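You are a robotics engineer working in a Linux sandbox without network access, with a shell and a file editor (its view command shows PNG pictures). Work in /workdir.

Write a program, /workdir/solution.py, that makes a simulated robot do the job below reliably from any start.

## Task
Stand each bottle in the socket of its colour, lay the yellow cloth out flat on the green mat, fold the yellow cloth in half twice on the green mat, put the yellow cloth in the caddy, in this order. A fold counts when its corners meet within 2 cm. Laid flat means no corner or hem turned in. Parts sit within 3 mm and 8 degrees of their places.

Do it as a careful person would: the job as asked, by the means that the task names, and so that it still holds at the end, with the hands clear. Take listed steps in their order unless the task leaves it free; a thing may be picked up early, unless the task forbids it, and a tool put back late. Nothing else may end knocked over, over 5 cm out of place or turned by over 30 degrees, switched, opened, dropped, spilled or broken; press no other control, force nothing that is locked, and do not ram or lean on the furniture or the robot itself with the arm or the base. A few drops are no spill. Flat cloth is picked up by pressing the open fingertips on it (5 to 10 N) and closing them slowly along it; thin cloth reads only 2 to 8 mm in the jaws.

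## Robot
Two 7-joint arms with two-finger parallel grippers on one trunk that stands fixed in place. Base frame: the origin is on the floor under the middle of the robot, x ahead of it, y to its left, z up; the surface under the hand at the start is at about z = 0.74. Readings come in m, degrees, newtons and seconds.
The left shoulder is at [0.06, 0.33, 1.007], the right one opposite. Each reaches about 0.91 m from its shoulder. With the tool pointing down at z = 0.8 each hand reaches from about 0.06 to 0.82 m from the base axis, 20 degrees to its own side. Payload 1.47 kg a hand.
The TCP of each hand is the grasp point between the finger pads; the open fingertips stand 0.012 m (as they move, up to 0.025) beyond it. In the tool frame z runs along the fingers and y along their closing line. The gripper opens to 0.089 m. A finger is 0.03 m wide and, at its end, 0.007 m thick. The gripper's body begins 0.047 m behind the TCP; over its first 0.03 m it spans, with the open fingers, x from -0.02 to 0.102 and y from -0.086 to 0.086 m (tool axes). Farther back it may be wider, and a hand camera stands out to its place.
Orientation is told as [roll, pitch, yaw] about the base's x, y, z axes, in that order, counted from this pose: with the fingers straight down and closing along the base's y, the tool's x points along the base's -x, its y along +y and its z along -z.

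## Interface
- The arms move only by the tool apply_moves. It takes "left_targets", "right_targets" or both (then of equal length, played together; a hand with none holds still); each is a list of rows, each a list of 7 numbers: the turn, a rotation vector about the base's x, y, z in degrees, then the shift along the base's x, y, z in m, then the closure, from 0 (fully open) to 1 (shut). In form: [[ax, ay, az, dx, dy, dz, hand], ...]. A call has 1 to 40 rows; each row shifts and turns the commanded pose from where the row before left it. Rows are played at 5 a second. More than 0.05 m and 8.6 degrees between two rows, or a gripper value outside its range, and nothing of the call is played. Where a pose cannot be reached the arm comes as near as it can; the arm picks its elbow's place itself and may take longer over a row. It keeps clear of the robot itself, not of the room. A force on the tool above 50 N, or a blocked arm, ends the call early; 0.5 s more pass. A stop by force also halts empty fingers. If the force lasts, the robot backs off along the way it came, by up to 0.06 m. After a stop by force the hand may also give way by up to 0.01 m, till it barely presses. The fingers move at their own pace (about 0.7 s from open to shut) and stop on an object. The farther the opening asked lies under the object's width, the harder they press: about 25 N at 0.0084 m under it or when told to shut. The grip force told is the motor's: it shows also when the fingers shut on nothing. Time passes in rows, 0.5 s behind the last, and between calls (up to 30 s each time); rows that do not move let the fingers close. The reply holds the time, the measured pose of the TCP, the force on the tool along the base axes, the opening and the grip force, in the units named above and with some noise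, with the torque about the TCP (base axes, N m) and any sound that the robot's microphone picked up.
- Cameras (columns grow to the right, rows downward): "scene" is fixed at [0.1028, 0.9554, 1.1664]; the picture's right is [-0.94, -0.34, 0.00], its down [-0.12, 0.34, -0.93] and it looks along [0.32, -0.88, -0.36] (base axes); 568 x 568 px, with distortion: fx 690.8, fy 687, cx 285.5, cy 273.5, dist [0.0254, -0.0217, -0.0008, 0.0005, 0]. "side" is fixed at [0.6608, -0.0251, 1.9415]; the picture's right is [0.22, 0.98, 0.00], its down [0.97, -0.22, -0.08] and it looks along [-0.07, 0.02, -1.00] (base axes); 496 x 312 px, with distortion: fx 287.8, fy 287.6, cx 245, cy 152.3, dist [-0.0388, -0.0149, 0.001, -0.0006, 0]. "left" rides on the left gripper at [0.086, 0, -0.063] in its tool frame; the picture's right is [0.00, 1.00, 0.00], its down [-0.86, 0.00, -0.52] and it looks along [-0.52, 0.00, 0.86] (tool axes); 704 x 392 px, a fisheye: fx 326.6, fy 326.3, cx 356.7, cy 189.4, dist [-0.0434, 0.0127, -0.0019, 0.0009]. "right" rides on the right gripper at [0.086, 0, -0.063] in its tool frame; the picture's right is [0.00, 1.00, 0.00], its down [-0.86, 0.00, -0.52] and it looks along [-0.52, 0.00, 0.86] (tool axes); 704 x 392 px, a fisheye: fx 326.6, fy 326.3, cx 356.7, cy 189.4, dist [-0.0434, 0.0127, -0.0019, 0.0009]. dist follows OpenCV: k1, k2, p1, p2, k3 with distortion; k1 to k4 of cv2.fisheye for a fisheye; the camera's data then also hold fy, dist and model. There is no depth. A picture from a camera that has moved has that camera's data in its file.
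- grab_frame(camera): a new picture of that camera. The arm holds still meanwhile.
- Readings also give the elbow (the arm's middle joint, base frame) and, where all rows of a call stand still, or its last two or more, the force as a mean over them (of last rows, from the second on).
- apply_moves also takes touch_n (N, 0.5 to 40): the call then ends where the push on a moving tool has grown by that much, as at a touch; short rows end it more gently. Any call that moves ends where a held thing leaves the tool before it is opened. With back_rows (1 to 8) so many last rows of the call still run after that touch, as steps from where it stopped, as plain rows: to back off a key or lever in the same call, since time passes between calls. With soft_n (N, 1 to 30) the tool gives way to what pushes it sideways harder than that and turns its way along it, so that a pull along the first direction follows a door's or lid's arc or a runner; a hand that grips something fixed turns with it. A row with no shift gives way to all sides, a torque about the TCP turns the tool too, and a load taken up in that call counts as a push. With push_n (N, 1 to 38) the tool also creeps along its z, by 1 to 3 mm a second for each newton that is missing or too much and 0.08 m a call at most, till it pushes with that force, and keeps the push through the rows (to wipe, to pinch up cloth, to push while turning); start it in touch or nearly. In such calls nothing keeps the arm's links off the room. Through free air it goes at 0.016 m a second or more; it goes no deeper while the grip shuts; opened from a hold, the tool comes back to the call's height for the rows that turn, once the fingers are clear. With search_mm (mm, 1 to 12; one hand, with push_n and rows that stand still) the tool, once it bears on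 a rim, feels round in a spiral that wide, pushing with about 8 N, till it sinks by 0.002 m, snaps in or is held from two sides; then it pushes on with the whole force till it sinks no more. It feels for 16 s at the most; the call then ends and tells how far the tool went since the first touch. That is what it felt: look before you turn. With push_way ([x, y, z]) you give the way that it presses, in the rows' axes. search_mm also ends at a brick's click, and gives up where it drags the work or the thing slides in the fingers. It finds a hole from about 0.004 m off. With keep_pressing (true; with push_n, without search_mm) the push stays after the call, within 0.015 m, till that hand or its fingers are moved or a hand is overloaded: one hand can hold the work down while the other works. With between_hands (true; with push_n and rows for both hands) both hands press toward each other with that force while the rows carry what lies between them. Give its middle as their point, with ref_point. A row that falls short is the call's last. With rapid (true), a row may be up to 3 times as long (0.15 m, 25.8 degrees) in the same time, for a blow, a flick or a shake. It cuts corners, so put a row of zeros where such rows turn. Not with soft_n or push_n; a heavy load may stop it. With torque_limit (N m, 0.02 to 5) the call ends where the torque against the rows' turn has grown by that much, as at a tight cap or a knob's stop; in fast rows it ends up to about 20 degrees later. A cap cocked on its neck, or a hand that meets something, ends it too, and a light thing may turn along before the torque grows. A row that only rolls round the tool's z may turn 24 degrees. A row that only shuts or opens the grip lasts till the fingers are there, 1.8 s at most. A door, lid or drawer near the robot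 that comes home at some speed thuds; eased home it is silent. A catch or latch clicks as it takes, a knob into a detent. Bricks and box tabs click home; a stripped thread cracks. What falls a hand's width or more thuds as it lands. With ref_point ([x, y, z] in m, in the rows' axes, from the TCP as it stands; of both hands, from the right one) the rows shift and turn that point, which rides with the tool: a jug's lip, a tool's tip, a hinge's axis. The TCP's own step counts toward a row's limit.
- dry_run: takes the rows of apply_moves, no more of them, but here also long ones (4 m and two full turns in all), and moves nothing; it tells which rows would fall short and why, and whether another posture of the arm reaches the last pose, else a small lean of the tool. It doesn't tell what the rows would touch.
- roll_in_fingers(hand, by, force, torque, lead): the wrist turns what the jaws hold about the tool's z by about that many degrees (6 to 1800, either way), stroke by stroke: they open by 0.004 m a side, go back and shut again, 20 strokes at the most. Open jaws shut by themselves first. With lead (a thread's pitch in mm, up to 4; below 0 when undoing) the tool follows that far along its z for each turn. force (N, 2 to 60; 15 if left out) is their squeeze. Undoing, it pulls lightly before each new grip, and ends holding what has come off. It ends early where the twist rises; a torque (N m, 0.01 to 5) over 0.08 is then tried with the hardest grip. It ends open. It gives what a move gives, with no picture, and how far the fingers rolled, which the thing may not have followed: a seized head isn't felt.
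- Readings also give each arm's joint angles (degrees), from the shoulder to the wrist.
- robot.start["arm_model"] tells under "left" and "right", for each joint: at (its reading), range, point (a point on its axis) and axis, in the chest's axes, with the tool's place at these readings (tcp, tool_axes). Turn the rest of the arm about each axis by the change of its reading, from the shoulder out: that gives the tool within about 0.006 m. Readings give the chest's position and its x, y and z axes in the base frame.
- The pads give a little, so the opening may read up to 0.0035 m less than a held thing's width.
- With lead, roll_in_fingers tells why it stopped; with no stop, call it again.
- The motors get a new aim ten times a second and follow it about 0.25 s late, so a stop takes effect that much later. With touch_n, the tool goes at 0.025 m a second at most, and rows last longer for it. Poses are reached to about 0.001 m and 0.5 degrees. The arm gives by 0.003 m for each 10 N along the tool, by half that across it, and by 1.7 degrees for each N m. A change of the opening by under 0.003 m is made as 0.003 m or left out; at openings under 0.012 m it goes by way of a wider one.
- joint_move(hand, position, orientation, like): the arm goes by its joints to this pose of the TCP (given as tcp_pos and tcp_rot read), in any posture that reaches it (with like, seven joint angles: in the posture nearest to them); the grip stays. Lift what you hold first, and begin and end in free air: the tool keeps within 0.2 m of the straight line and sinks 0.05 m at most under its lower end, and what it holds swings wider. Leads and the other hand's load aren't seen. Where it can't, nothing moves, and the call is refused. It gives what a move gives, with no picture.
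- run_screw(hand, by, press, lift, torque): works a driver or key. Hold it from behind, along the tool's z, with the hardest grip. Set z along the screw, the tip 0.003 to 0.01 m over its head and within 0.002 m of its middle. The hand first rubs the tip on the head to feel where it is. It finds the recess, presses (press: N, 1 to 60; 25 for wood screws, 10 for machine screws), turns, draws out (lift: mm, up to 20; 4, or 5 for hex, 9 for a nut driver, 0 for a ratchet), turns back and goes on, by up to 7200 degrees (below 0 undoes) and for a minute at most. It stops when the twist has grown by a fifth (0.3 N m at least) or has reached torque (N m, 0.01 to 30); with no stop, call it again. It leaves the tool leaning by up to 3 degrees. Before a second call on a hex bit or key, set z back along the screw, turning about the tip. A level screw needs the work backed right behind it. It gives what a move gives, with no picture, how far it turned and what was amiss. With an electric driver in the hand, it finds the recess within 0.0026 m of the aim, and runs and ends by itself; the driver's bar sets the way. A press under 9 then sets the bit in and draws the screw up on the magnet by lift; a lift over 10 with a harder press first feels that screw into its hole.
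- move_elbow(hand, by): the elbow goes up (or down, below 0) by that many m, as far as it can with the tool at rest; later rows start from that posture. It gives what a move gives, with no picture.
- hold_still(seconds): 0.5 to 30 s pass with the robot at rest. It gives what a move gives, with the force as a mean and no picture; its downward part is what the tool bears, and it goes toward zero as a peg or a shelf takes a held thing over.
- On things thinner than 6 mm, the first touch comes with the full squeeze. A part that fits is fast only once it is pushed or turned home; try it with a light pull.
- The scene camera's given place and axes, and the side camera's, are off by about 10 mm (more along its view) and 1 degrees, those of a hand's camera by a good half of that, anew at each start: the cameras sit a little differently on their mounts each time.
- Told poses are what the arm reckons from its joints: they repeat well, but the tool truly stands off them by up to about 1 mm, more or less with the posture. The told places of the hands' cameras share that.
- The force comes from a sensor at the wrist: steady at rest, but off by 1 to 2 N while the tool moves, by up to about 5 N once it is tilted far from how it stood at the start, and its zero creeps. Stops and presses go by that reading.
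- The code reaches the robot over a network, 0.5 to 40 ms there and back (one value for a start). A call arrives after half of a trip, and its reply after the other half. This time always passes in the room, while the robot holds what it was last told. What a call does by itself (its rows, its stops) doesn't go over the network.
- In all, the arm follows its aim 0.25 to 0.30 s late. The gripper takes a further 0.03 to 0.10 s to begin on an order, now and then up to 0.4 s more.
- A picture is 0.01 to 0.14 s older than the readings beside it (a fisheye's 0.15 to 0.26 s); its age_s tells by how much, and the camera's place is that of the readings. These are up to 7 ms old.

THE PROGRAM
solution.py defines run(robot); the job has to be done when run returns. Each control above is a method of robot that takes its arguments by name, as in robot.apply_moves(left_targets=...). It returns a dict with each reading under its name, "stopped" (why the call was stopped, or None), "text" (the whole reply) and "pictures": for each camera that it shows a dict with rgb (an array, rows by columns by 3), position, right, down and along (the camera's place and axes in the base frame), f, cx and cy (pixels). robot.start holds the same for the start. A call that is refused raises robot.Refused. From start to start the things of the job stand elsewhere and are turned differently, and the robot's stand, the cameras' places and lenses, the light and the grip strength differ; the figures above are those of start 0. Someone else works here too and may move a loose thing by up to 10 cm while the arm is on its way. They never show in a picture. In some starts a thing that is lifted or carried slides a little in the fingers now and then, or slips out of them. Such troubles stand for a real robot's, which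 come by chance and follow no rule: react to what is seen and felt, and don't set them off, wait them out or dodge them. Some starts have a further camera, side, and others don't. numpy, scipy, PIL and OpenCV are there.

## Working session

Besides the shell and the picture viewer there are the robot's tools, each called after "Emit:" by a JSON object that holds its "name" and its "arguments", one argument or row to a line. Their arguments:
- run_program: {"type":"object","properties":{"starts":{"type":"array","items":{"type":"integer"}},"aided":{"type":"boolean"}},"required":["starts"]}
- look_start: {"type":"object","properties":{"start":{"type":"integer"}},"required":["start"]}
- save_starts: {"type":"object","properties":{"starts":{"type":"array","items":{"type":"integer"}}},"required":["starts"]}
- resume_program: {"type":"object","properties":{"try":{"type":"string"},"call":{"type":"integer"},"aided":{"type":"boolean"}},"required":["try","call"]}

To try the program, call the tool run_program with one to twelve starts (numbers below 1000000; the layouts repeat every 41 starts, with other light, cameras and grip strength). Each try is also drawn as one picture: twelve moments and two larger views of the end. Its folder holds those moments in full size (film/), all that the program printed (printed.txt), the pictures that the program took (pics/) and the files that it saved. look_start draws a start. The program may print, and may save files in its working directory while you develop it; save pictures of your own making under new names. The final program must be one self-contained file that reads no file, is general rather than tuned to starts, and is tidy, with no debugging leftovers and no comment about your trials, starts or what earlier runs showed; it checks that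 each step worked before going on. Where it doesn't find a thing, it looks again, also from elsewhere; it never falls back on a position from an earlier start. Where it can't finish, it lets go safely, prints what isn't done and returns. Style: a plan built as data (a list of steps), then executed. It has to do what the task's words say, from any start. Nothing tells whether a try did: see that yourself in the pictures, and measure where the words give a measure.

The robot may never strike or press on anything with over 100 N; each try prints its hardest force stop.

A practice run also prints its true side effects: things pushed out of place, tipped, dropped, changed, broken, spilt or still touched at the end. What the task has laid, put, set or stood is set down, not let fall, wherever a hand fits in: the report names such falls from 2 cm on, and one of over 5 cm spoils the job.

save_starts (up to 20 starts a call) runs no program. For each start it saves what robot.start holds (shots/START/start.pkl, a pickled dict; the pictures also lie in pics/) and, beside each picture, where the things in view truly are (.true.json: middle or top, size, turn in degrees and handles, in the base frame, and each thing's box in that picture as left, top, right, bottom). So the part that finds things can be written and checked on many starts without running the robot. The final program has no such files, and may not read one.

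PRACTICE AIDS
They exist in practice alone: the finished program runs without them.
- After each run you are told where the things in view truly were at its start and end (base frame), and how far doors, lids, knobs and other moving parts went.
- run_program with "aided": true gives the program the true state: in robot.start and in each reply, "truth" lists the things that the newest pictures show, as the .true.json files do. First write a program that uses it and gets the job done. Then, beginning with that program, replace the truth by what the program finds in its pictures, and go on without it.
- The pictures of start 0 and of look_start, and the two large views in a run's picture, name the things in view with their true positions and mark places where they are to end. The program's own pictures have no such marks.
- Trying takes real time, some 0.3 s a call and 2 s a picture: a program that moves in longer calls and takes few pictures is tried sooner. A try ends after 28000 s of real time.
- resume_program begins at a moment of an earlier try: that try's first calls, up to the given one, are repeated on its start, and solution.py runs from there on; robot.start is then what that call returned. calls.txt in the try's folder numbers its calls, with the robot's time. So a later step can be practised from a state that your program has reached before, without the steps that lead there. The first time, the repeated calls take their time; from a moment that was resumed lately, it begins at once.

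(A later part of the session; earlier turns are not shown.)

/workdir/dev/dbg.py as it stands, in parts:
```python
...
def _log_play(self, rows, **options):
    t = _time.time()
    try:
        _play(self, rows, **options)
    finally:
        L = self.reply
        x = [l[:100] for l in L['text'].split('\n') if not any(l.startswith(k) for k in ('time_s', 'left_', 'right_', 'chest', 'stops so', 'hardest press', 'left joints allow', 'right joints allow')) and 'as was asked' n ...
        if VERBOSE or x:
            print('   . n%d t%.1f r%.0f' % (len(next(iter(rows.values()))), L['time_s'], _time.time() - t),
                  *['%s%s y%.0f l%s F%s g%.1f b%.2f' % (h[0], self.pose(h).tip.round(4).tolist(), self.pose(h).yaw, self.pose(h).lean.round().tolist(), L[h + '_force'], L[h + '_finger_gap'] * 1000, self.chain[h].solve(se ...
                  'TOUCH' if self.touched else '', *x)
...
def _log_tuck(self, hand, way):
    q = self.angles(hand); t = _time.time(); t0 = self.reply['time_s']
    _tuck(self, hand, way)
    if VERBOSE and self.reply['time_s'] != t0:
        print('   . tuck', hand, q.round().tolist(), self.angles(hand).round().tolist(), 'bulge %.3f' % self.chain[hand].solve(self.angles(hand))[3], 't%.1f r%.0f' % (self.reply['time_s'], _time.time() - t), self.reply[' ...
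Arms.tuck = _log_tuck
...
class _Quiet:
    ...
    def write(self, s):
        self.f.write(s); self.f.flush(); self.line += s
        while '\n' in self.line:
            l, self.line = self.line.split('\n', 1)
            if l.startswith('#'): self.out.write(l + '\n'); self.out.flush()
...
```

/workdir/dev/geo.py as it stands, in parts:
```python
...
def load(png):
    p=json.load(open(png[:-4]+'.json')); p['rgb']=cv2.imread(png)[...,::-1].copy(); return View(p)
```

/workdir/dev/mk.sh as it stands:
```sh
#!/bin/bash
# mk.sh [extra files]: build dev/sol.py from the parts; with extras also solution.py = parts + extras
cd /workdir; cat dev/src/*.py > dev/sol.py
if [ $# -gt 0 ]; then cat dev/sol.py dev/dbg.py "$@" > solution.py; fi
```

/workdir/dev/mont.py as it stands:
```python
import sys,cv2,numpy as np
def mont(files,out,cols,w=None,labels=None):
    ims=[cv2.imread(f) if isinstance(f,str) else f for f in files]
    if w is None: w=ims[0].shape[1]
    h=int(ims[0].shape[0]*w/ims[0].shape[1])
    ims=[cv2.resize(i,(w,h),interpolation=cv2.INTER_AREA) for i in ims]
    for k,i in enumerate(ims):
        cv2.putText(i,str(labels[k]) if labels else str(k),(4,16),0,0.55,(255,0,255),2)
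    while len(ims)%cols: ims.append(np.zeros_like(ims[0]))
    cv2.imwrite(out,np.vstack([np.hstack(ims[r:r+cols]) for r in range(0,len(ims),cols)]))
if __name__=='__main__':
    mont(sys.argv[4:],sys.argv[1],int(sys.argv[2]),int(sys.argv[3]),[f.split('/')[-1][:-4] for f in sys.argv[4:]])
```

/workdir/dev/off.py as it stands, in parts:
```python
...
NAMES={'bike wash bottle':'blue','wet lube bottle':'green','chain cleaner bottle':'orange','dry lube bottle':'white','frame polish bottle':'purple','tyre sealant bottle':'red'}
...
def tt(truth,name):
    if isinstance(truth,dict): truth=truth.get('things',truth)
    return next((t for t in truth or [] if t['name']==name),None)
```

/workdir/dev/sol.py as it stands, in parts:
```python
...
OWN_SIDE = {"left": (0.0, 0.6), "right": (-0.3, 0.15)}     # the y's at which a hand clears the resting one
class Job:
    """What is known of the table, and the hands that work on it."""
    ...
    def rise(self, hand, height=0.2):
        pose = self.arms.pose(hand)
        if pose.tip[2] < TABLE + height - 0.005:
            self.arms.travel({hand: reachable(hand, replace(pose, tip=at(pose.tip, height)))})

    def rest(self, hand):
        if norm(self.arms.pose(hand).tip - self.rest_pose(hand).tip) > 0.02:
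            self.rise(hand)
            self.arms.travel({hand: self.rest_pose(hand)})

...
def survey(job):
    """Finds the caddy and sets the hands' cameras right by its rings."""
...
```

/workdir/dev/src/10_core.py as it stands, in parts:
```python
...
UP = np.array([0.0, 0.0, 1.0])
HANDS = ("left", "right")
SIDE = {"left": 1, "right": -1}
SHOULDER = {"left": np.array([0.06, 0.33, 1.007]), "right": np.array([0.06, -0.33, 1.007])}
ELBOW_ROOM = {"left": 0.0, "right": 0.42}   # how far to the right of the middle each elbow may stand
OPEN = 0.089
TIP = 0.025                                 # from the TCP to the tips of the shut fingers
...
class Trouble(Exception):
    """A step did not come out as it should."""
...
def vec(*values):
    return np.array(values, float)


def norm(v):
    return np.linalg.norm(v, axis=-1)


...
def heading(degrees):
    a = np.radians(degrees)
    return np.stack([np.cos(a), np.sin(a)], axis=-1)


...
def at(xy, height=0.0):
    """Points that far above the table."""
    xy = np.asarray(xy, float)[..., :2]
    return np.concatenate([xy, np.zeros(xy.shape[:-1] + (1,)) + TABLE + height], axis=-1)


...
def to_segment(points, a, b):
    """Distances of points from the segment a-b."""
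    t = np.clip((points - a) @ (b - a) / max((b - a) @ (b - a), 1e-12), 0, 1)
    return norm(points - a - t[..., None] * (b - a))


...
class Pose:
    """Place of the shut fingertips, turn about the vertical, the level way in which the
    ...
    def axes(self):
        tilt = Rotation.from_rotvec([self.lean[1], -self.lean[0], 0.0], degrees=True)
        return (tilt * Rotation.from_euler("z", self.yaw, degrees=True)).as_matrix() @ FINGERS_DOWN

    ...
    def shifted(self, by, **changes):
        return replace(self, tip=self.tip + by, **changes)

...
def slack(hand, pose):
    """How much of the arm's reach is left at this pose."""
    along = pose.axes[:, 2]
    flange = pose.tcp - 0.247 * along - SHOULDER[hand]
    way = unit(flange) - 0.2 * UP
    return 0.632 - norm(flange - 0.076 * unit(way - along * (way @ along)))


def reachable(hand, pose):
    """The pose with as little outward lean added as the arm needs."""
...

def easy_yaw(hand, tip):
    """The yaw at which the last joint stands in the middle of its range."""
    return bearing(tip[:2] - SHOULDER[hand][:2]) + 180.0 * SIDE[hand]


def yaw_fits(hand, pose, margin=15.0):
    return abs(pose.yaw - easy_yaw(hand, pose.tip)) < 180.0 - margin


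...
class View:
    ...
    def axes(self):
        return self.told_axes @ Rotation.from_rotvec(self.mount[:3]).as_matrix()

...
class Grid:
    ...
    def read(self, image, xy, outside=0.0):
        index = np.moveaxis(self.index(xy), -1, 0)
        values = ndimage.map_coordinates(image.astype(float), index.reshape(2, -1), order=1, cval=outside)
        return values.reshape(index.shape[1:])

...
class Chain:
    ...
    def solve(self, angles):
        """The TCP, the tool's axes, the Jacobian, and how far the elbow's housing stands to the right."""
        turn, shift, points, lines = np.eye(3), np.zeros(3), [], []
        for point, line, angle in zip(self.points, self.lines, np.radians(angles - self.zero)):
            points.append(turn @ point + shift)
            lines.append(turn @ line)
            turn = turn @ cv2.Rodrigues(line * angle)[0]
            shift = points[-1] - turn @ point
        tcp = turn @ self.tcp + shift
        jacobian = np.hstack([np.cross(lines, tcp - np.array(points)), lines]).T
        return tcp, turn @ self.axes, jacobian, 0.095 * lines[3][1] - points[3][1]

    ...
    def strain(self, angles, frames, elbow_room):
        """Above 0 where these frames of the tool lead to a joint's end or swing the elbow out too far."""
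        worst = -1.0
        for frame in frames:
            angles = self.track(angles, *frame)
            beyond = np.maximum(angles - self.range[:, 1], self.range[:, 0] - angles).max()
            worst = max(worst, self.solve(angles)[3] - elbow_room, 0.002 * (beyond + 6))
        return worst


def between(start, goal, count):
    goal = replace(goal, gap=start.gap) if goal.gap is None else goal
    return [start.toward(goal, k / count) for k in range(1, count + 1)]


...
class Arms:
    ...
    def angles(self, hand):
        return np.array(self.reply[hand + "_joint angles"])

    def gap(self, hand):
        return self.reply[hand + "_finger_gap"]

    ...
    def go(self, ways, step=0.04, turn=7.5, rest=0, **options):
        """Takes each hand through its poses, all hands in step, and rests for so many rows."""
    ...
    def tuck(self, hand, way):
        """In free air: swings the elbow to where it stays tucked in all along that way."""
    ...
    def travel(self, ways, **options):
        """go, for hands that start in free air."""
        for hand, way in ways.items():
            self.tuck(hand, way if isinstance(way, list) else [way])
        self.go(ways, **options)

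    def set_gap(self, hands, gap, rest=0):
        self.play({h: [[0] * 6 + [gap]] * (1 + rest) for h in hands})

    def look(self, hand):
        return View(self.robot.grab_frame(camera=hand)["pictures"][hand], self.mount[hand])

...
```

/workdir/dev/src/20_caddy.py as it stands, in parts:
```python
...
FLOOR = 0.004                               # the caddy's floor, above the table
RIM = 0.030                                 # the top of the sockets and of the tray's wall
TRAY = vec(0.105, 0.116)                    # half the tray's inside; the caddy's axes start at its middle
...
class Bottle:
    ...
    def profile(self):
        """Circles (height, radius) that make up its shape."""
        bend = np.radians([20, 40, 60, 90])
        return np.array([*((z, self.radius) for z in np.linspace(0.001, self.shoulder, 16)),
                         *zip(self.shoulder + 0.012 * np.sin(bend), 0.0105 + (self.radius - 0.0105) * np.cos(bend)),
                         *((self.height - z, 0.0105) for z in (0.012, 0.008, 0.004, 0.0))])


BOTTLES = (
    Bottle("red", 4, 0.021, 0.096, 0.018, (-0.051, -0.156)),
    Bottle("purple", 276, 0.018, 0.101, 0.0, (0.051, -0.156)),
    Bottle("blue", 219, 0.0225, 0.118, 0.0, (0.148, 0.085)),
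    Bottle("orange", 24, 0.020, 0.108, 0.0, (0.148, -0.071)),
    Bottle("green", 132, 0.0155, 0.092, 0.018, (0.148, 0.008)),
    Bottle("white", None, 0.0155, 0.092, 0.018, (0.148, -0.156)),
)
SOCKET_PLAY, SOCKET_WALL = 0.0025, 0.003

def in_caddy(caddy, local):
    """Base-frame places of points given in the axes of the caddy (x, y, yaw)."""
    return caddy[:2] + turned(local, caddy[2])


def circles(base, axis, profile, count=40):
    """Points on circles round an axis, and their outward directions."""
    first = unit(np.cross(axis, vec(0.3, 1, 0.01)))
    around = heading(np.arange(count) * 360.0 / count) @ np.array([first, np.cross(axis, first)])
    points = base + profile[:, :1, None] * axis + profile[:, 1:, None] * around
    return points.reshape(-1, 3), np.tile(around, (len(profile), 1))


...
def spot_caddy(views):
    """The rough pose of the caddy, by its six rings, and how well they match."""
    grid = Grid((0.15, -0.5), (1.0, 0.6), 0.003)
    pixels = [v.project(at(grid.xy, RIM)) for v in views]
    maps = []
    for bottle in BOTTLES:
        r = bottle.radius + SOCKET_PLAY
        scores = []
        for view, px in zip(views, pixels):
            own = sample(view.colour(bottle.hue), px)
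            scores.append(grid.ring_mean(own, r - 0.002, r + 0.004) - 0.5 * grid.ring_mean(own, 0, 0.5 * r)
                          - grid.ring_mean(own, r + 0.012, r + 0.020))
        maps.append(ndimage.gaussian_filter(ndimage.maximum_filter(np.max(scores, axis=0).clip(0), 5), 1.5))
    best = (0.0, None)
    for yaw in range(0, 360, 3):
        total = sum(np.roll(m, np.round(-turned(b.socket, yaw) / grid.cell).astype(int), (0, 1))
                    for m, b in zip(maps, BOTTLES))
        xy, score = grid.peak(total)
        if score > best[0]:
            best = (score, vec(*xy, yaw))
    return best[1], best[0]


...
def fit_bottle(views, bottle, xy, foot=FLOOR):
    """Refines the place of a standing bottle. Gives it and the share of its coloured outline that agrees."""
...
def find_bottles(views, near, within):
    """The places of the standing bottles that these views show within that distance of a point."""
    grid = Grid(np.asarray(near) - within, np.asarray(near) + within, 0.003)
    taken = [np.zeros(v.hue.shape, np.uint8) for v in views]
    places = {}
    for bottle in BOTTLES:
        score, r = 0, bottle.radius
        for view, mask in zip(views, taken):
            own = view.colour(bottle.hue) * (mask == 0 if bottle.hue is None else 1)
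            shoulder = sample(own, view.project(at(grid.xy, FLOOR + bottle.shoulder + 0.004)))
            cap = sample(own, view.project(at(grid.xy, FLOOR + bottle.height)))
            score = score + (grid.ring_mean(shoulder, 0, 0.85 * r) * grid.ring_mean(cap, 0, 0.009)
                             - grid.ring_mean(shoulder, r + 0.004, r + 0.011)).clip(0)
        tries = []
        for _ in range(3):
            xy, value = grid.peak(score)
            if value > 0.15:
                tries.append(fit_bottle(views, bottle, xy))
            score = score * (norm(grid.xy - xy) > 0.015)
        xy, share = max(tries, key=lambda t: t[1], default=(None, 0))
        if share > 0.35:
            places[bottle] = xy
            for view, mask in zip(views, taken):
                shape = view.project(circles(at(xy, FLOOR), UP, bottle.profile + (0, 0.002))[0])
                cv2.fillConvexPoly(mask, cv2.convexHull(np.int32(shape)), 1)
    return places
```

```bash
cd /workdir/dev; python3 - <<'E'
s=open('src/20_caddy.py').read()
for a,b in (('(-0.051, -0.156)','(-0.0497, -0.154)'),('(0.051, -0.156)','(0.0503, -0.154)'),('(0.148, 0.085)','(0.145, 0.0846)'),('(0.148, -0.071)','(0.1452, -0.0694)'),('(0.148, 0.008)','(0.1452, 0.0086)'),('(0.148, -0.156)','(0.1453, -0.1534)'),('0.0025, 0.003','0.0017, 0.0033'),('RIM = 0.030 ','RIM = 0.031 ')):
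    assert a in s; s=s.replace(a,b)
open('src/20_caddy.py','w').write(s)
s=open('src/10_core.py').read()
s=s.replace('''ELBOW_ROOM = {"left": 0.0, "right": 0.42}   # how far to the right of the middle each elbow may stand
''','''ELBOW_ROOM = {"left": (0.17, 0.6), "right": (-0.44, -0.17)}     # the y's that each elbow keeps within
''')
s=s.replace('''the Jacobian, and how far the elbow's housing stands to the right."""''','''the Jacobian, and the y's of the elbow and of its housing."""''')
s=s.replace("0.095 * lines[3][1] - points[3][1]","points[3][1] - vec(0, 0.095 * lines[3][1])")
s=s.replace('''            worst = max(worst, self.solve(angles)[3] - elbow_room, 0.002 * (beyond + 6))''','''            elbow, housing = self.solve(angles)[3]
            inward = elbow - elbow_room[1] if elbow_room[1] < 0 else elbow_room[0] - elbow
            outward = elbow_room[0] - housing if elbow_room[1] < 0 else elbow - elbow_room[1]
            worst = max(worst, outward, 0.3 * inward, 0.002 * (beyond + 6))''')
s=s.replace('''

def easy_yaw(''','''

def clearance(pose, points):
    """The least distance between the gripper at this pose and these points."""
    half = (pose.gap or 0.0) / 2
    q = (points - pose.tcp) @ pose.axes
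    q[:, 1] = abs(q[:, 1])
    boxes = np.array([((-0.015, half, -0.030), (0.015, half + 0.011, TIP)),
                      ((-0.016, half, -0.047), (0.016, half + 0.030, -0.030)),
                      ((-0.020, 0.0, -0.130), (0.020, half + 0.048, -0.047)),
                      ((-0.038, 0.0, -0.300), (0.038, 0.055, -0.050)),
                      ((0.0, 0.0, -0.130), (0.105, 0.030, -0.047)),
                      ((-0.062, 0.0, -0.130), (0.0, 0.030, -0.083))])
    beyond = np.maximum(boxes[:, 0] - q[:, None], q[:, None] - boxes[:, 1])
    return float((norm(beyond.clip(0)) + beyond.max(axis=2).clip(None, 0)).min(initial=1.0))


def easy_yaw(''')
open('src/10_core.py','w').write(s)
s=open('dbg.py').read()
s=s.replace("self.angles(hand))[3],","self.angles(hand))[3][1],").replace("self.angles(h))[3])","self.angles(h))[3][1])")
open('dbg.py','w').write(s)
E
cat > src/40_bottles.py <<'E'


# ---------------------------------------------------------------- the bottles

HOVER = 0.145                               # fingertips that high clear every bottle
LOW_CARRY, HIGH_CARRY = 0.040, 0.135


def bottle_points(places, without=None):
    """Points all over these bottles."""
    shapes = [circles(at(xy, FLOOR), UP, np.vstack([b.profile[1::2], (b.top, 0.002)]), 12)[0]
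              for b, xy in places.items() if b != without]
    return np.vstack([np.zeros((0, 3)), *shapes])


def hold_on(bottle, xy, yaw, lean):
    """The pose of the open hand round a standing bottle, leaning about its closing line."""
    pose = Pose(vec(0, 0, 0), yaw, lean * heading(yaw), 2 * bottle.radius + 0.016)
    return replace(pose, tip=at(xy, max(FLOOR + bottle.top - 0.040, 0.072)) + TIP * pose.axes[:, 2])


def plan_carry(job, bottle, lift):
    """The hand, its pose at the bottle and its pose at the socket that leave the most room, or None."""
    source, target = job.bottles[bottle], in_caddy(job.caddy, bottle.socket)
    others = bottle_points(job.bottles, bottle)
    if lift < HIGH_CARRY and any(to_segment(xy, source, target) < b.radius + bottle.radius + 0.008
                                 for b, xy in job.bottles.items() if b != bottle):
        return None
    options = []
    for hand in HANDS:
        astray = max(abs(y - np.clip(y, *OWN_SIDE[hand])) for y in (source[1], target[1]))
        for lean in (0, -12, 12, -24, 24):
            ends = []
            for xy in (source, target):
                poses = [hold_on(bottle, xy, yaw * SIDE[hand], lean) for yaw in range(0, 360, 15)]
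                poses = [p for p in poses if yaw_fits(hand, p, 50) and slack(hand, p.shifted(lift * UP)) > 0.004]
                ends.append([(min(clearance(p, others), 0.012), p) for p in poses])
            options += [(min(a, b) + 0.1 * (a + b) - 2e-5 * abs(p.yaw - q.yaw) - 2e-4 * abs(lean) - 0.2 * astray
                         - 1e-5 * abs(p.yaw - easy_yaw(hand, p.tip)), hand, p, q)
                        for a, p in ends[0] for b, q in ends[1] if min(a, b) > 0.002]
    for _, hand, grasp, seat in sorted(options, key=lambda o: -o[0])[:40]:
        if all(clearance(p.shifted(lift * UP, gap=2 * bottle.radius), others) > 0.004 for p in between(grasp, seat, 10)):
            return hand, grasp, seat, lift
    return None


def above(hand, pose, height=HOVER):
    return reachable(hand, replace(pose, tip=at(pose.tip, height)))


def seated(job, bottle):
    return bottle in job.bottles and norm(job.bottles[bottle] - in_caddy(job.caddy, bottle.socket)) < 0.005


def stand_bottle(job, bottle, hand, grasp, seat, lift):
    arms = job.arms
    job.rest(OTHER[hand])
    job.rise(hand, HOVER)
    arms.travel({hand: above(hand, grasp)}, rest=2)
    view = arms.look(hand)
    xy, share = fit_bottle([view], bottle, job.bottles[bottle])
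    print("hover", bottle.name, hand, xy, xy - job.bottles[bottle], share)
    if share < 0.35 or norm(xy - job.bottles[bottle]) > 0.006:
        raise Trouble(f"the {bottle.name} bottle is not where it was")
    grasp = grasp.shifted(np.append(xy - job.bottles[bottle], 0))
    arms.tuck(hand, [grasp, grasp.shifted(lift * UP), seat.shifted(lift * UP), seat, above(hand, seat)])
    arms.go({hand: [above(hand, grasp, HOVER - 0.015), grasp.shifted(0.04 * UP), grasp]}, step=0.01, touch_n=5)
    if arms.touched:
        raise Trouble(f"the hand met something at the {bottle.name} bottle")
    arms.set_gap([hand], 0.0)
    if abs(arms.gap(hand) - 2 * bottle.radius + 0.001) > 0.004:
        raise Trouble(f"the fingers missed the {bottle.name} bottle")
    arms.look(hand)
    arms.go({hand: [p.shifted(lift * UP, gap=0.0) for p in (grasp, seat)]}, step=0.02, rest=2)
    arms.look(hand)
    arms.go({hand: seat.shifted(-0.004 * UP, gap=0.0)}, step=0.004, touch_n=4)
    print("depth", arms.pose(hand).tip - seat.tip)
    arms.set_gap([hand], seat.gap)
    arms.go({hand: [seat.shifted(0.04 * UP), above(hand, seat)]}, step=0.03, rest=2)
    job.bottles[bottle], share = fit_bottle([arms.look(hand)], bottle, in_caddy(job.caddy, bottle.socket))
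    print("placed", job.bottles[bottle] - in_caddy(job.caddy, bottle.socket), share)


def stand_bottles(job):
    for _ in range(6):
        waiting = [b for b in job.bottles if not seated(job, b)]
        plans = ((b, plan_carry(job, b, lift)) for lift in (LOW_CARRY, HIGH_CARRY) for b in waiting)
        bottle, plan = next(((b, p) for b, p in plans if p), (None, None))
        if plan is None:
            break
        print("plan", bottle.name, plan)
        stand_bottle(job, bottle, *plan)
E
sed -i 's/^SIDE = .*/SIDE = {"left": 1, "right": -1}\nOTHER = {"left": "right", "right": "left"}/' src/10_core.py
cat > u2.py <<'E'
def run(robot):
    job=Job(robot); survey(job); stand_bottles(job); print('# real',_time.time()-_T0)
E
cd ..; dev/mk.sh dev/u2.py; cd dev; cat > a6.py <<'E'
from off import *
class J: pass
for s in range(41):
    j=J(); j.bottles={}
    for cam in ('left','right','scene','side'):
        try: tr=json.load(open('/workdir/shots/%d/pics/000_%s.true.json'%(s,cam)))
        except: continue
        for n,k in NAMES.items():
            t=tt(tr,n)
            if t: j.bottles[next(b for b in BOTTLES if b.name==k)]=np.array(t['centre'][:2])
        t=tt(tr,'caddy')
        if t: j.caddy=vec(*t['top'][:2],t['yaw']+90)
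    j.bottles={b:j.bottles[b] for b in BOTTLES}
    if s in (2,4,6,7,9,13,14,15,16,21,25,26,28,29,30,35,37,38,40): continue
    out=[]; t0=time.time()
    for _ in range(6):
        waiting=[b for b in j.bottles if not seated(j,b)]
        plans=((b,plan_carry(j,b,l)) for l in (LOW_CARRY,HIGH_CARRY) for b in waiting)
        b,p=next(((b,p) for b,p in plans if p),(None,None))
        if not p: out.append('FAIL'); break
        out.append('%s %s %d>%d l%d%s'%(b.name[0],p[0][0],p[1].yaw,p[2].yaw,norm(p[1].lean),' HIGH' if p[3]>0.1 else '')); j.bottles[b]=in_caddy(j.caddy,b.socket)
    print(s,' | '.join(out),'%.1fs'%(time.time()-t0))
E
python3 a6.py
```

```text
0 r r -225>-225 l0 | p r -135>-135 l0 | b r -105>-105 l12 | o r -120>-120 l0 | g l 135>135 l0 | w r -135>-135 l0 HIGH 1.2s
1 r r -225>-225 l0 | p r -135>-135 l0 | b r -150>-150 l0 | o r -135>-135 l0 | g r -105>-105 l12 | w r -135>-135 l0 HIGH 1.2s
3 r r -225>-225 l0 | p r -135>-135 l0 | b r -135>-135 l0 | o r -120>-120 l0 | g r -105>-105 l12 | w r -135>-135 l0 HIGH 1.2s
5 r r -225>-225 l0 | p r -135>-135 l0 | b r -135>-135 l0 | o r -120>-120 l0 | g r -105>-105 l12 | w r -135>-135 l0 HIGH 1.3s
8 r l 135>135 l0 | p l 45>45 l0 | b r -165>-165 l24 | o r -135>-135 l0 | g r -105>-105 l12 | w r -150>-150 l0 HIGH 1.0s
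10 r r -240>-240 l0 | p r -135>-135 l0 | b l 135>135 l0 | o r -120>-120 l0 | g r -120>-120 l11 | w r -135>-135 l0 HIGH 1.2s
11 r r -240>-240 l0 | p r -150>-150 l0 | b r -135>-135 l0 | o r -135>-135 l0 | g r -240>-240 l0 | w r -135>-135 l0 HIGH 1.2s
12 r r -135>-135 l0 | p r -135>-135 l0 | b r -135>-135 l0 | o r -150>-150 l0 | g r -165>-165 l12 | w l 135>135 l0 HIGH 1.2s
17 r r -120>-120 l0 | p r -105>-105 l0 | b r -150>-150 l0 | o r -135>-135 l0 | g r -105>-105 l12 | w r -150>-150 l0 HIGH 1.2s
18 r r -225>-225 l0 | p r -135>-135 l0 | b l 135>135 l0 | o r -120>-120 l0 | g l 135>135 l0 | w r -120>-120 l0 HIGH 1.2s
19 r r -225>-225 l0 | p r -135>-135 l0 | b r -150>-150 l0 | o r -135>-135 l0 | g r -105>-105 l12 | w r -135>-135 l0 HIGH 1.1s
20 r l 45>45 l0 | p l 135>135 l0 | b r -135>-135 l12 | o l 165>165 l0 | g r -150>-150 l12 | w r -165>-165 l24 HIGH 1.0s
22 r l 45>45 l0 | p l 135>135 l0 | b r -120>-120 l0 | o r -150>-150 l0 | g r -165>-165 l12 | w r -135>-135 l0 HIGH 1.2s
23 r r -120>-120 l0 | p r -120>-120 l0 | b r -135>-135 l0 | o r -150>-150 l0 | g r -135>-135 l0 | w r -150>-150 l0 HIGH 1.2s
24 r r -225>-225 l0 | p r -135>-135 l0 | b r -150>-150 l0 | o r -135>-135 l0 | g r -105>-105 l12 | w r -135>-135 l0 HIGH 1.1s
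27 r r -120>-120 l0 | p r -135>-135 l0 | b r -135>-135 l0 | o r -135>-135 l0 | g r -105>-105 l12 | w r -150>-150 l0 HIGH 1.4s
31 r r -225>-225 l0 | p r -135>-135 l0 | b r -150>-150 l0 | o r -135>-135 l0 | g r -105>-105 l12 | w r -135>-135 l0 HIGH 1.1s
32 r r -225>-225 l0 | p r -135>-135 l0 | b r -135>-135 l0 | o r -120>-120 l0 | g r -105>-105 l12 | w r -135>-135 l0 HIGH 1.2s
33 r l 45>45 l0 | p l 135>135 l0 | b r -135>-135 l0 | o r -150>-150 l12 | g r -150>-150 l12 | w r -135>-135 l0 HIGH 1.1s
34 r r -225>-225 l0 | p r -135>-135 l0 | b r -150>-150 l0 | o r -135>-135 l0 | g r -105>-105 l12 | w r -135>-135 l0 HIGH 1.0s
36 r r -120>-120 l0 | p r -105>-105 l0 | b r -150>-150 l0 | o r -135>-135 l0 | g r -105>-105 l12 | w r -150>-150 l0 HIGH 1.2s
39 r r -30>-30 l0 | p l 120>120 l0 | b r -135>-135 l0 | o l 165>165 l0 | g r -150>-165 l12 | w r -150>-150 l12 HIGH 0.9s
```

```bash
cd /workdir/dev; python3 - <<'E'
s=open('src/20_caddy.py').read()
w='    Bottle("white", None, 0.0155, 0.092, 0.018, (0.1453, -0.1534)),\n'
s=s.replace(w,''); s=s.replace('    Bottle("blue"',w+'    Bottle("blue"')
s=s.replace('''    for bottle in BOTTLES:
        score, r = 0''','''    for bottle in sorted(BOTTLES, key=lambda b: b.hue is None):
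        score, r = 0''')
s=s.replace('''cv2.convexHull(np.int32(shape)), 1)
    return places''','''cv2.convexHull(np.int32(shape)), 1)
    return {b: places[b] for b in BOTTLES if b in places}''')
open('src/20_caddy.py','w').write(s)
E
cd ..; dev/mk.sh dev/u2.py; cd dev; python3 a6.py | grep -c HIGH
```

```text
0
```

Emit:
{"name": "run_program", "arguments": {
  "starts": [0,1,3,8,12,17,20,34],
  "aided": true
}}

```text
start 0: the program ran to its end; ended at 155 s after 87 calls; force stops 0; side effects: none; picture: runs/033_start0/film.png
truly, at the start (base frame, m): bike wash bottle middle [0.401, -0.023, 0.803], turned -105.0 degrees; wet lube bottle middle [0.386, 0.054, 0.799], turned -92.0 degrees; chain cleaner bottle middle [0.39, 0.129, 0.798], turned -79.0 degrees; dry lube bottle middle [0.491, 0.14, 0.799], turned -65.0 degrees; frame polish bottle middle [0.491, 0.067, 0.794], turned -65.0 degrees; tyre sealant bottle middle [0.506, -0.011, 0.801], turned -65.0 degrees; yellow cloth middle [0.545, 0.326, 0.759], its own corners [[0.568, 0.193, 0.742], [0.572, 0.33, 0.741], [0.435, 0.42, 0.741], [0.656, 0.359, 0.741]], 32% lying open; green mat top [0.61, 0.125, 0.74], turned -90.0 degrees; caddy top [0.451, 0.058, 0.744], turned -85.0 degrees; folded red jersey middle [0.505, -0.374, 0.771], turned -89.0 degrees; folded red jersey middle [0.515, -0.37, 0.75], turned -91.0 degrees; care caddy middle [0.489, 0.027, 0.755], turned -85.0 degrees; red junior jersey middle [0.823, 0.35, 0.772], its own corners (two of the hem, then the upper outer ends) [[0.744, 0.345, 0.741], [0.816, 0.354, 0.741], [0.872, 0.251, 0.741], [0.768, 0.427, 0.741]], the middle of its top edge [0.907, 0.327, 0.745], 21% lying open
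truly, at the end (base frame, m): bike wash bottle middle [0.589, 0.154, 0.803], turned -105.0 degrees; wet lube bottle middle [0.595, 0.079, 0.799], turned -88.0 degrees; chain cleaner bottle middle [0.601, 0.0, 0.798], turned -79.0 degrees; dry lube bottle middle [0.608, -0.082, 0.799], turned -65.0 degrees; frame polish bottle middle [0.514, -0.092, 0.794], turned -65.0 degrees; tyre sealant bottle middle [0.415, -0.1, 0.801], turned -65.0 degrees; yellow cloth middle [0.545, 0.326, 0.759], its own corners [[0.568, 0.193, 0.742], [0.572, 0.33, 0.741], [0.435, 0.42, 0.741], [0.656, 0.359, 0.741]], 32% lying open; green mat top [0.61, 0.125, 0.74], turned -90.0 degrees; caddy top [0.451, 0.058, 0.744], turned -85.0 degrees; care caddy middle [0.489, 0.027, 0.755], turned -85.0 degrees; folded red jersey middle [0.505, -0.374, 0.771], turned -89.0 degrees; folded red jersey middle [0.515, -0.37, 0.75], turned -91.0 degrees; red junior jersey middle [0.823, 0.35, 0.772], its own corners (two of the hem, then the upper outer ends) [[0.744, 0.345, 0.741], [0.816, 0.354, 0.741], [0.872, 0.251, 0.741], [0.768, 0.427, 0.741]], the middle of its top edge [0.907, 0.327, 0.745], 21% lying open; pedal leaflet middle [1.024, 0.015, 0.873], turned -90.0 degrees
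# real 164.0734281539917

start 1: the program ran to its end; ended at 146 s after 85 calls; force stops 0; side effects: none; picture: runs/033_start1/film.png
truly, at the start (base frame, m): bike wash bottle middle [0.368, -0.117, 0.803], turned -110.0 degrees; wet lube bottle middle [0.36, -0.039, 0.799], turned -97.0 degrees; chain cleaner bottle middle [0.37, 0.035, 0.798], turned -84.0 degrees; dry lube bottle middle [0.472, 0.037, 0.799], turned -70.0 degrees; frame polish bottle middle [0.465, -0.035, 0.794], turned -70.0 degrees; tyre sealant bottle middle [0.474, -0.115, 0.801], turned -70.0 degrees; yellow cloth middle [0.503, 0.299, 0.76], its own corners [[0.525, 0.154, 0.741], [0.514, 0.3, 0.741], [0.388, 0.401, 0.741], [0.598, 0.312, 0.741]], 30% lying open; green mat top [0.56, 0.125, 0.74], turned -90.0 degrees; caddy top [0.425, -0.041, 0.744], turned -90.0 degrees; folded red jersey middle [0.455, -0.375, 0.771], turned -89.0 degrees; care caddy middle [0.46, -0.075, 0.755], turned -90.0 degrees; folded red jersey middle [0.465, -0.37, 0.75], turned -91.0 degrees
truly, at the end (base frame, m): bike wash bottle middle [0.57, 0.042, 0.803], turned -110.0 degrees; wet lube bottle middle [0.571, -0.032, 0.799], turned -97.0 degrees; chain cleaner bottle middle [0.57, -0.11, 0.798], turned -84.0 degrees; dry lube bottle middle [0.57, -0.195, 0.799], turned -65.0 degrees; frame polish bottle middle [0.475, -0.195, 0.794], turned -69.0 degrees; tyre sealant bottle middle [0.376, -0.194, 0.801], turned -70.0 degrees; yellow cloth middle [0.503, 0.299, 0.76], its own corners [[0.525, 0.154, 0.741], [0.514, 0.3, 0.741], [0.388, 0.401, 0.741], [0.598, 0.312, 0.741]], 30% lying open; green mat top [0.56, 0.125, 0.74], turned -90.0 degrees; caddy top [0.425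, -0.041, 0.744], turned -90.0 degrees; care caddy middle [0.46, -0.075, 0.755], turned -90.0 degrees; new bearing middle [0.588, 0.613, 0.762], turned -90.0 degrees; folded red jersey middle [0.455, -0.375, 0.771], turned -89.0 degrees; folded red jersey middle [0.465, -0.37, 0.75], turned -91.0 degrees; pedal leaflet middle [0.974, 0.015, 0.873], turned -90.0 degrees; scrap tin middle [0.675, 0.575, 0.754], turned -90.0 degrees
# real 159.57591462135315

start 3: the program crashed; ended at 113 s after 65 calls; force stops 0; side effects: none; picture: runs/033_start3/film.png
truly, at the start (base frame, m): bike wash bottle middle [0.318, -0.117, 0.803], turned -110.0 degrees; wet lube bottle middle [0.31, -0.039, 0.799], turned -97.0 degrees; chain cleaner bottle middle [0.32, 0.035, 0.798], turned -84.0 degrees; dry lube bottle middle [0.422, 0.037, 0.799], turned -70.0 degrees; frame polish bottle middle [0.415, -0.035, 0.794], turned -70.0 degrees; tyre sealant bottle middle [0.424, -0.115, 0.801], turned -70.0 degrees; yellow cloth middle [0.466, 0.319, 0.761], its own corners [[0.502, 0.197, 0.743], [0.498, 0.316, 0.741], [0.348, 0.429, 0.741], [0.551, 0.316, 0.746]], 30% lying open; green mat top [0.51, 0.125, 0.74], turned -90.0 degrees; caddy top [0.375, -0.041, 0.744], turned -90.0 degrees; folded red jersey middle [0.405, -0.375, 0.771], turned -89.0 degrees; care caddy middle [0.41, -0.075, 0.755], turned -90.0 degrees; folded red jersey middle [0.415, -0.37, 0.75], turned -91.0 degrees; red junior jersey middle [0.723, 0.35, 0.772], its own corners (two of the hem, then the upper outer ends) [[0.644, 0.345, 0.741], [0.716, 0.353, 0.741], [0.772, 0.251, 0.741], [0.668, 0.426, 0.741]], the middle of its top edge [0.807, 0.327, 0.745], 21% lying open
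truly, at the end (base frame, m): bike wash bottle middle [0.52, 0.044, 0.803], turned -110.0 degrees; wet lube bottle middle [0.31, -0.039, 0.799], turned -97.0 degrees; chain cleaner bottle middle [0.32, 0.035, 0.798], turned -84.0 degrees; dry lube bottle middle [0.521, -0.195, 0.799], turned -65.0 degrees; frame polish bottle middle [0.426, -0.196, 0.794], turned -69.0 degrees; tyre sealant bottle middle [0.325, -0.194, 0.801], turned -70.0 degrees; yellow cloth middle [0.466, 0.319, 0.761], its own corners [[0.502, 0.197, 0.743], [0.498, 0.316, 0.741], [0.348, 0.429, 0.741], [0.551, 0.316, 0.746]], 30% lying open; green mat top [0.51, 0.125, 0.74], turned -90.0 degrees; caddy top [0.375, -0.041, 0.744], turned -90.0 degrees; care caddy middle [0.41, -0.075, 0.755], turned -90.0 degrees; new bearing middle [0.538, 0.613, 0.762], turned -90.0 degrees; scrap tin middle [0.625, 0.575, 0.754], turned -90.0 degrees; folded red jersey middle [0.405, -0.375, 0.771], turned -89.0 degrees; folded red jersey middle [0.415, -0.37, 0.75], turned -91.0 degrees; red junior jersey middle [0.723, 0.35, 0.772], its own corners (two of the hem, then the upper outer ends) [[0.644, 0.345, 0.741], [0.716, 0.353, 0.741], [0.772, 0.251, 0.741], [0.668, 0.426, 0.741]], the middle of its top edge [0.807, 0.327, 0.745], 21% lying open
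Traceback (most recent call last):
  File "solution.py", line 813, in run
    job=Job(robot); survey(job); stand_bottles(job); print('# real',_time.time()-_T0)
                                 ~~~~~~~~~~~~~^^^^^
  File "solution.py", line 755, in stand_bottles
    stand_bottle(job, bottle, *plan)
    ~~~~~~~~~~~~^^^^^^^^^^^^^^^^^^^^
  File "solution.py", line 727, in stand_bottle
    raise Trouble(f"the {bottle.name} bottle is not where it was")
<run_path>.Trouble: the orange bottle is not where it was

start 8: the program ran to its end; ended at 164 s after 89 calls; force stops 0; side effects: none; picture: runs/033_start8/film.png
truly, at the start (base frame, m): bike wash bottle middle [0.695, 0.085, 0.803], turned 70.0 degrees; wet lube bottle middle [0.703, 0.007, 0.799], turned 82.0 degrees; chain cleaner bottle middle [0.692, -0.067, 0.798], turned 95.0 degrees; dry lube bottle middle [0.59, -0.068, 0.799], turned 109.0 degrees; frame polish bottle middle [0.598, 0.004, 0.794], turned 109.0 degrees; tyre sealant bottle middle [0.589, 0.084, 0.801], turned 109.0 degrees; yellow cloth middle [0.545, 0.326, 0.759], its own corners [[0.574, 0.204, 0.741], [0.572, 0.33, 0.741], [0.437, 0.42, 0.741], [0.65, 0.355, 0.741]], 31% lying open; green mat top [0.61, 0.125, 0.74], turned -90.0 degrees; caddy top [0.638, 0.01, 0.744], turned 89.0 degrees; folded red jersey middle [0.505, -0.374, 0.771], turned -89.0 degrees; folded red jersey middle [0.515, -0.37, 0.75], turned -91.0 degrees; care caddy middle [0.603, 0.044, 0.755], turned 89.0 degrees
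truly, at the end (base frame, m): bike wash bottle middle [0.492, -0.072, 0.803], turned 70.0 degrees; wet lube bottle middle [0.492, 0.003, 0.799], turned 82.0 degrees; chain cleaner bottle middle [0.493, 0.082, 0.798], turned 95.0 degrees; dry lube bottle middle [0.495, 0.166, 0.799], turned 110.0 degrees; frame polish bottle middle [0.59, 0.165, 0.794], turned 109.0 degrees; tyre sealant bottle middle [0.689, 0.163, 0.801], turned 109.0 degrees; yellow cloth middle [0.545, 0.326, 0.759], its own corners [[0.574, 0.204, 0.741], [0.572, 0.33, 0.741], [0.437, 0.42, 0.741], [0.65, 0.355, 0.741]], 31% lying open; green mat top [0.61, 0.125, 0.74], turned -90.0 degrees; caddy top [0.638, 0.01, 0.744], turned 89.0 degrees; care caddy middle [0.603, 0.044, 0.755], turned 89.0 degrees; new bearing middle [0.638, 0.613, 0.762], turned -90.0 degrees; folded red jersey middle [0.505, -0.374, 0.771], turned -89.0 degrees; folded red jersey middle [0.515, -0.37, 0.75], turned -91.0 degrees
# real 183.6992712020874

start 12: the program crashed; ended at 48 s after 22 calls; force stops 0; side effects: none; picture: runs/033_start12/film.png
truly, at the start (base frame, m): bike wash bottle middle [0.487, -0.087, 0.803], turned -17.0 degrees; wet lube bottle middle [0.409, -0.099, 0.799], turned -4.0 degrees; chain cleaner bottle middle [0.335, -0.092, 0.798], turned 9.0 degrees; dry lube bottle middle [0.328, 0.009, 0.799], turned 23.0 degrees; frame polish bottle middle [0.4, 0.006, 0.794], turned 23.0 degrees; tyre sealant bottle middle [0.479, 0.019, 0.801], turned 23.0 degrees; yellow cloth middle [0.495, 0.326, 0.759], its own corners [[0.512, 0.181, 0.741], [0.522, 0.33, 0.741], [0.385, 0.42, 0.741], [0.606, 0.359, 0.741]], 32% lying open; green mat top [0.56, 0.125,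 0.74], turned -90.0 degrees; caddy top [0.408, -0.034, 0.744], turned 3.0 degrees; care caddy middle [0.44, 0.003, 0.755], turned 3.0 degrees; folded red jersey middle [0.455, -0.375, 0.771], turned -89.0 degrees; folded red jersey middle [0.465, -0.37, 0.75], turned -91.0 degrees
truly, at the end (base frame, m): bike wash bottle middle [0.487, -0.087, 0.803], turned -17.0 degrees; wet lube bottle middle [0.409, -0.099, 0.799], turned -4.0 degrees; chain cleaner bottle middle [0.335, -0.092, 0.798], turned 9.0 degrees; dry lube bottle middle [0.328, 0.009, 0.799], turned 23.0 degrees; frame polish bottle middle [0.4, 0.006, 0.794], turned 23.0 degrees; tyre sealant bottle middle [0.479, 0.019, 0.801], turned 23.0 degrees; yellow cloth middle [0.495, 0.326, 0.759], its own corners [[0.512, 0.181, 0.741], [0.522, 0.33, 0.741], [0.385, 0.42, 0.741], [0.606, 0.359, 0.741]], 32% lying open; green mat top [0.56, 0.125, 0.74], turned -90.0 degrees; caddy top [0.408, -0.034, 0.744], turned 3.0 degrees; care caddy middle [0.44, 0.003, 0.755], turned 3.0 degrees; new bearing middle [0.588, 0.613, 0.762], turned -90.0 degrees; folded red jersey middle [0.455, -0.375, 0.771], turned -89.0 degrees; folded red jersey middle [0.465, -0.37, 0.75], turned -91.0 degrees; scrap tin middle [0.675, 0.575, 0.754], turned -90.0 degrees
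Traceback (most recent call last):
  File "solution.py", line 813, in run
    job=Job(robot); survey(job); stand_bottles(job); print('# real',_time.time()-_T0)
                                 ~~~~~~~~~~~~~^^^^^
  File "solution.py", line 755, in stand_bottles
    stand_bottle(job, bottle, *plan)
    ~~~~~~~~~~~~^^^^^^^^^^^^^^^^^^^^
  File "solution.py", line 727, in stand_bottle
    raise Trouble(f"the {bottle.name} bottle is not where it was")
<run_path>.Trouble: the red bottle is not where it was

start 17: the program ran to its end; ended at 148 s after 85 calls; force stops 0; side effects: none; picture: runs/033_start17/film.png
truly, at the start (base frame, m): bike wash bottle middle [0.519, -0.042, 0.803], turned 71.0 degrees; wet lube bottle middle [0.529, -0.119, 0.799], turned 84.0 degrees; chain cleaner bottle middle [0.52, -0.194, 0.798], turned 97.0 degrees; dry lube bottle middle [0.418, -0.197, 0.799], turned 111.0 degrees; frame polish bottle middle [0.424, -0.125, 0.794], turned 111.0 degrees; tyre sealant bottle middle [0.413, -0.045, 0.801], turned 111.0 degrees; yellow cloth middle [0.495, 0.326, 0.759], its own corners [[0.512, 0.181, 0.741], [0.522, 0.33, 0.741], [0.385, 0.42, 0.741], [0.606, 0.359, 0.741]], 32% lying open; green mat top [0.56, 0.125, 0.74], turned -90.0 degrees; caddy top [0.464, -0.118, 0.744], turned 91.0 degrees; care caddy middle [0.428, -0.085, 0.755], turned 91.0 degrees; folded red jersey middle [0.455, -0.375, 0.771], turned -89.0 degrees; folded red jersey middle [0.465, -0.37, 0.75], turned -91.0 degrees
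truly, at the end (base frame, m): bike wash bottle middle [0.32, -0.204, 0.803], turned 71.0 degrees; wet lube bottle middle [0.319, -0.128, 0.799], turned 84.0 degrees; chain cleaner bottle middle [0.318, -0.05, 0.798], turned 97.0 degrees; dry lube bottle middle [0.317, 0.034, 0.799], turned 111.0 degrees; frame polish bottle middle [0.412, 0.036, 0.794], turned 111.0 degrees; tyre sealant bottle middle [0.512, 0.036, 0.801], turned 110.0 degrees; yellow cloth middle [0.495, 0.326, 0.759], its own corners [[0.512, 0.181, 0.741], [0.522, 0.33, 0.741], [0.385, 0.42, 0.741], [0.606, 0.359, 0.741]], 32% lying open; green mat top [0.56, 0.125, 0.74], turned -90.0 degrees; caddy top [0.464, -0.118, 0.744], turned 91.0 degrees; care caddy middle [0.428, -0.085, 0.755], turned 91.0 degrees; folded red jersey middle [0.455, -0.375, 0.771], turned -89.0 degrees; folded red jersey middle [0.465, -0.37, 0.75], turned -91.0 degrees; new bearing middle [0.588, 0.613, 0.762], turned -90.0 degrees; scrap tin middle [0.675, 0.575, 0.754], turned -90.0 degrees
# real 171.70901775360107

start 20: the program ran to its end; ended at 160 s after 92 calls; force stops 0; side effects: none; picture: runs/033_start20/film.png
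truly, at the start (base frame, m): bike wash bottle middle [0.538, 0.152, 0.803], turned 164.0 degrees; wet lube bottle middle [0.615, 0.165, 0.799], turned 177.0 degrees; chain cleaner bottle middle [0.69, 0.16, 0.798], turned -170.0 degrees; dry lube bottle middle [0.699, 0.059, 0.799], turned -156.0 degrees; frame polish bottle middle [0.626, 0.061, 0.794], turned -156.0 degrees; tyre sealant bottle middle [0.547, 0.047, 0.801], turned -156.0 degrees; yellow cloth middle [0.544, 0.33, 0.76], its own corners [[0.581, 0.218, 0.741], [0.575, 0.329, 0.741], [0.422, 0.417, 0.741], [0.648, 0.344, 0.741]], 31% lying open; green mat top [0.61, 0.125, 0.74], turned -90.0 degrees; caddy top [0.618, 0.1, 0.744], turned -176.0 degrees; care caddy middle [0.586, 0.063, 0.755], turned -176.0 degrees; folded red jersey middle [0.505, -0.374, 0.771], turned -89.0 degrees; folded red jersey middle [0.515, -0.37, 0.75], turned -91.0 degrees
truly, at the end (base frame, m): bike wash bottle middle [0.711, -0.04, 0.803], turned 164.0 degrees; wet lube bottle middle [0.634, -0.043, 0.799], turned 162.0 degrees; chain cleaner bottle middle [0.557, -0.048, 0.798], turned -174.0 degrees; dry lube bottle middle [0.474, -0.054, 0.799], turned -156.0 degrees; frame polish bottle middle [0.467, 0.04, 0.794], turned -157.0 degrees; tyre sealant bottle middle [0.46, 0.14, 0.801], turned -158.0 degrees; yellow cloth middle [0.544, 0.33, 0.76], its own corners [[0.581, 0.218, 0.741], [0.575, 0.329, 0.741], [0.422, 0.417, 0.741], [0.648, 0.344, 0.741]], 31% lying open; green mat top [0.61, 0.125, 0.74], turned -90.0 degrees; caddy top [0.618, 0.1, 0.744], turned -176.0 degrees; care caddy middle [0.586, 0.063, 0.755], turned -176.0 degrees; folded red jersey middle [0.505, -0.374, 0.771], turned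 -89.0 degrees; folded red jersey middle [0.515, -0.37, 0.75], turned -91.0 degrees; pedal leaflet middle [1.024, 0.015, 0.873], turned -90.0 degrees; new bearing middle [0.638, 0.613, 0.762], turned -90.0 degrees
# real 179.45915722846985

start 34: the program ran to its end; ended at 150 s after 85 calls; force stops 0; side effects: none; picture: runs/033_start34/film.png
truly, at the start (base frame, m): bike wash bottle middle [0.418, -0.217, 0.803], turned -110.0 degrees; wet lube bottle middle [0.41, -0.139, 0.799], turned -97.0 degrees; chain cleaner bottle middle [0.42, -0.065, 0.798], turned -84.0 degrees; dry lube bottle middle [0.522, -0.063, 0.799], turned -70.0 degrees; frame polish bottle middle [0.515, -0.135, 0.794], turned -70.0 degrees; tyre sealant bottle middle [0.524, -0.215, 0.801], turned -70.0 degrees; yellow cloth middle [0.558, 0.262, 0.763], its own corners [[0.592, 0.138, 0.741], [0.581, 0.264, 0.741], [0.445, 0.378, 0.745], [0.622, 0.255, 0.748]], 25% lying open; green mat top [0.61, 0.025, 0.74], turned -90.0 degrees; caddy top [0.475, -0.141, 0.744], turned -90.0 degrees; folded red jersey middle [0.505, -0.474, 0.771], turned -89.0 degrees; folded red jersey middle [0.515, -0.47, 0.75], turned -91.0 degrees; care caddy middle [0.51, -0.175, 0.755], turned -90.0 degrees
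truly, at the end (base frame, m): bike wash bottle middle [0.619, -0.057, 0.803], turned -109.0 degrees; wet lube bottle middle [0.62, -0.132, 0.799], turned -98.0 degrees; chain cleaner bottle middle [0.62, -0.212, 0.798], turned -84.0 degrees; dry lube bottle middle [0.621, -0.294, 0.799], turned -70.0 degrees; frame polish bottle middle [0.524, -0.296, 0.794], turned -70.0 degrees; tyre sealant bottle middle [0.425, -0.295, 0.801], turned -69.0 degrees; yellow cloth middle [0.558, 0.262, 0.763], its own corners [[0.592, 0.138, 0.741], [0.581, 0.264, 0.741], [0.445, 0.378, 0.745], [0.622, 0.255, 0.748]], 25% lying open; green mat top [0.61, 0.025, 0.74], turned -90.0 degrees; caddy top [0.475, -0.141, 0.744], turned -90.0 degrees; care caddy middle [0.51, -0.175, 0.755], turned -90.0 degrees; new bearing middle [0.638, 0.513, 0.762], turned -90.0 degrees; folded red jersey middle [0.505, -0.474, 0.771], turned -89.0 degrees; folded red jersey middle [0.515, -0.47, 0.75], turned -91.0 degrees; pedal leaflet middle [1.024, -0.085, 0.873], turned -90.0 degrees; scrap tin middle [0.725, 0.475, 0.754], turned -90.0 degrees
# real 177.32535338401794
```

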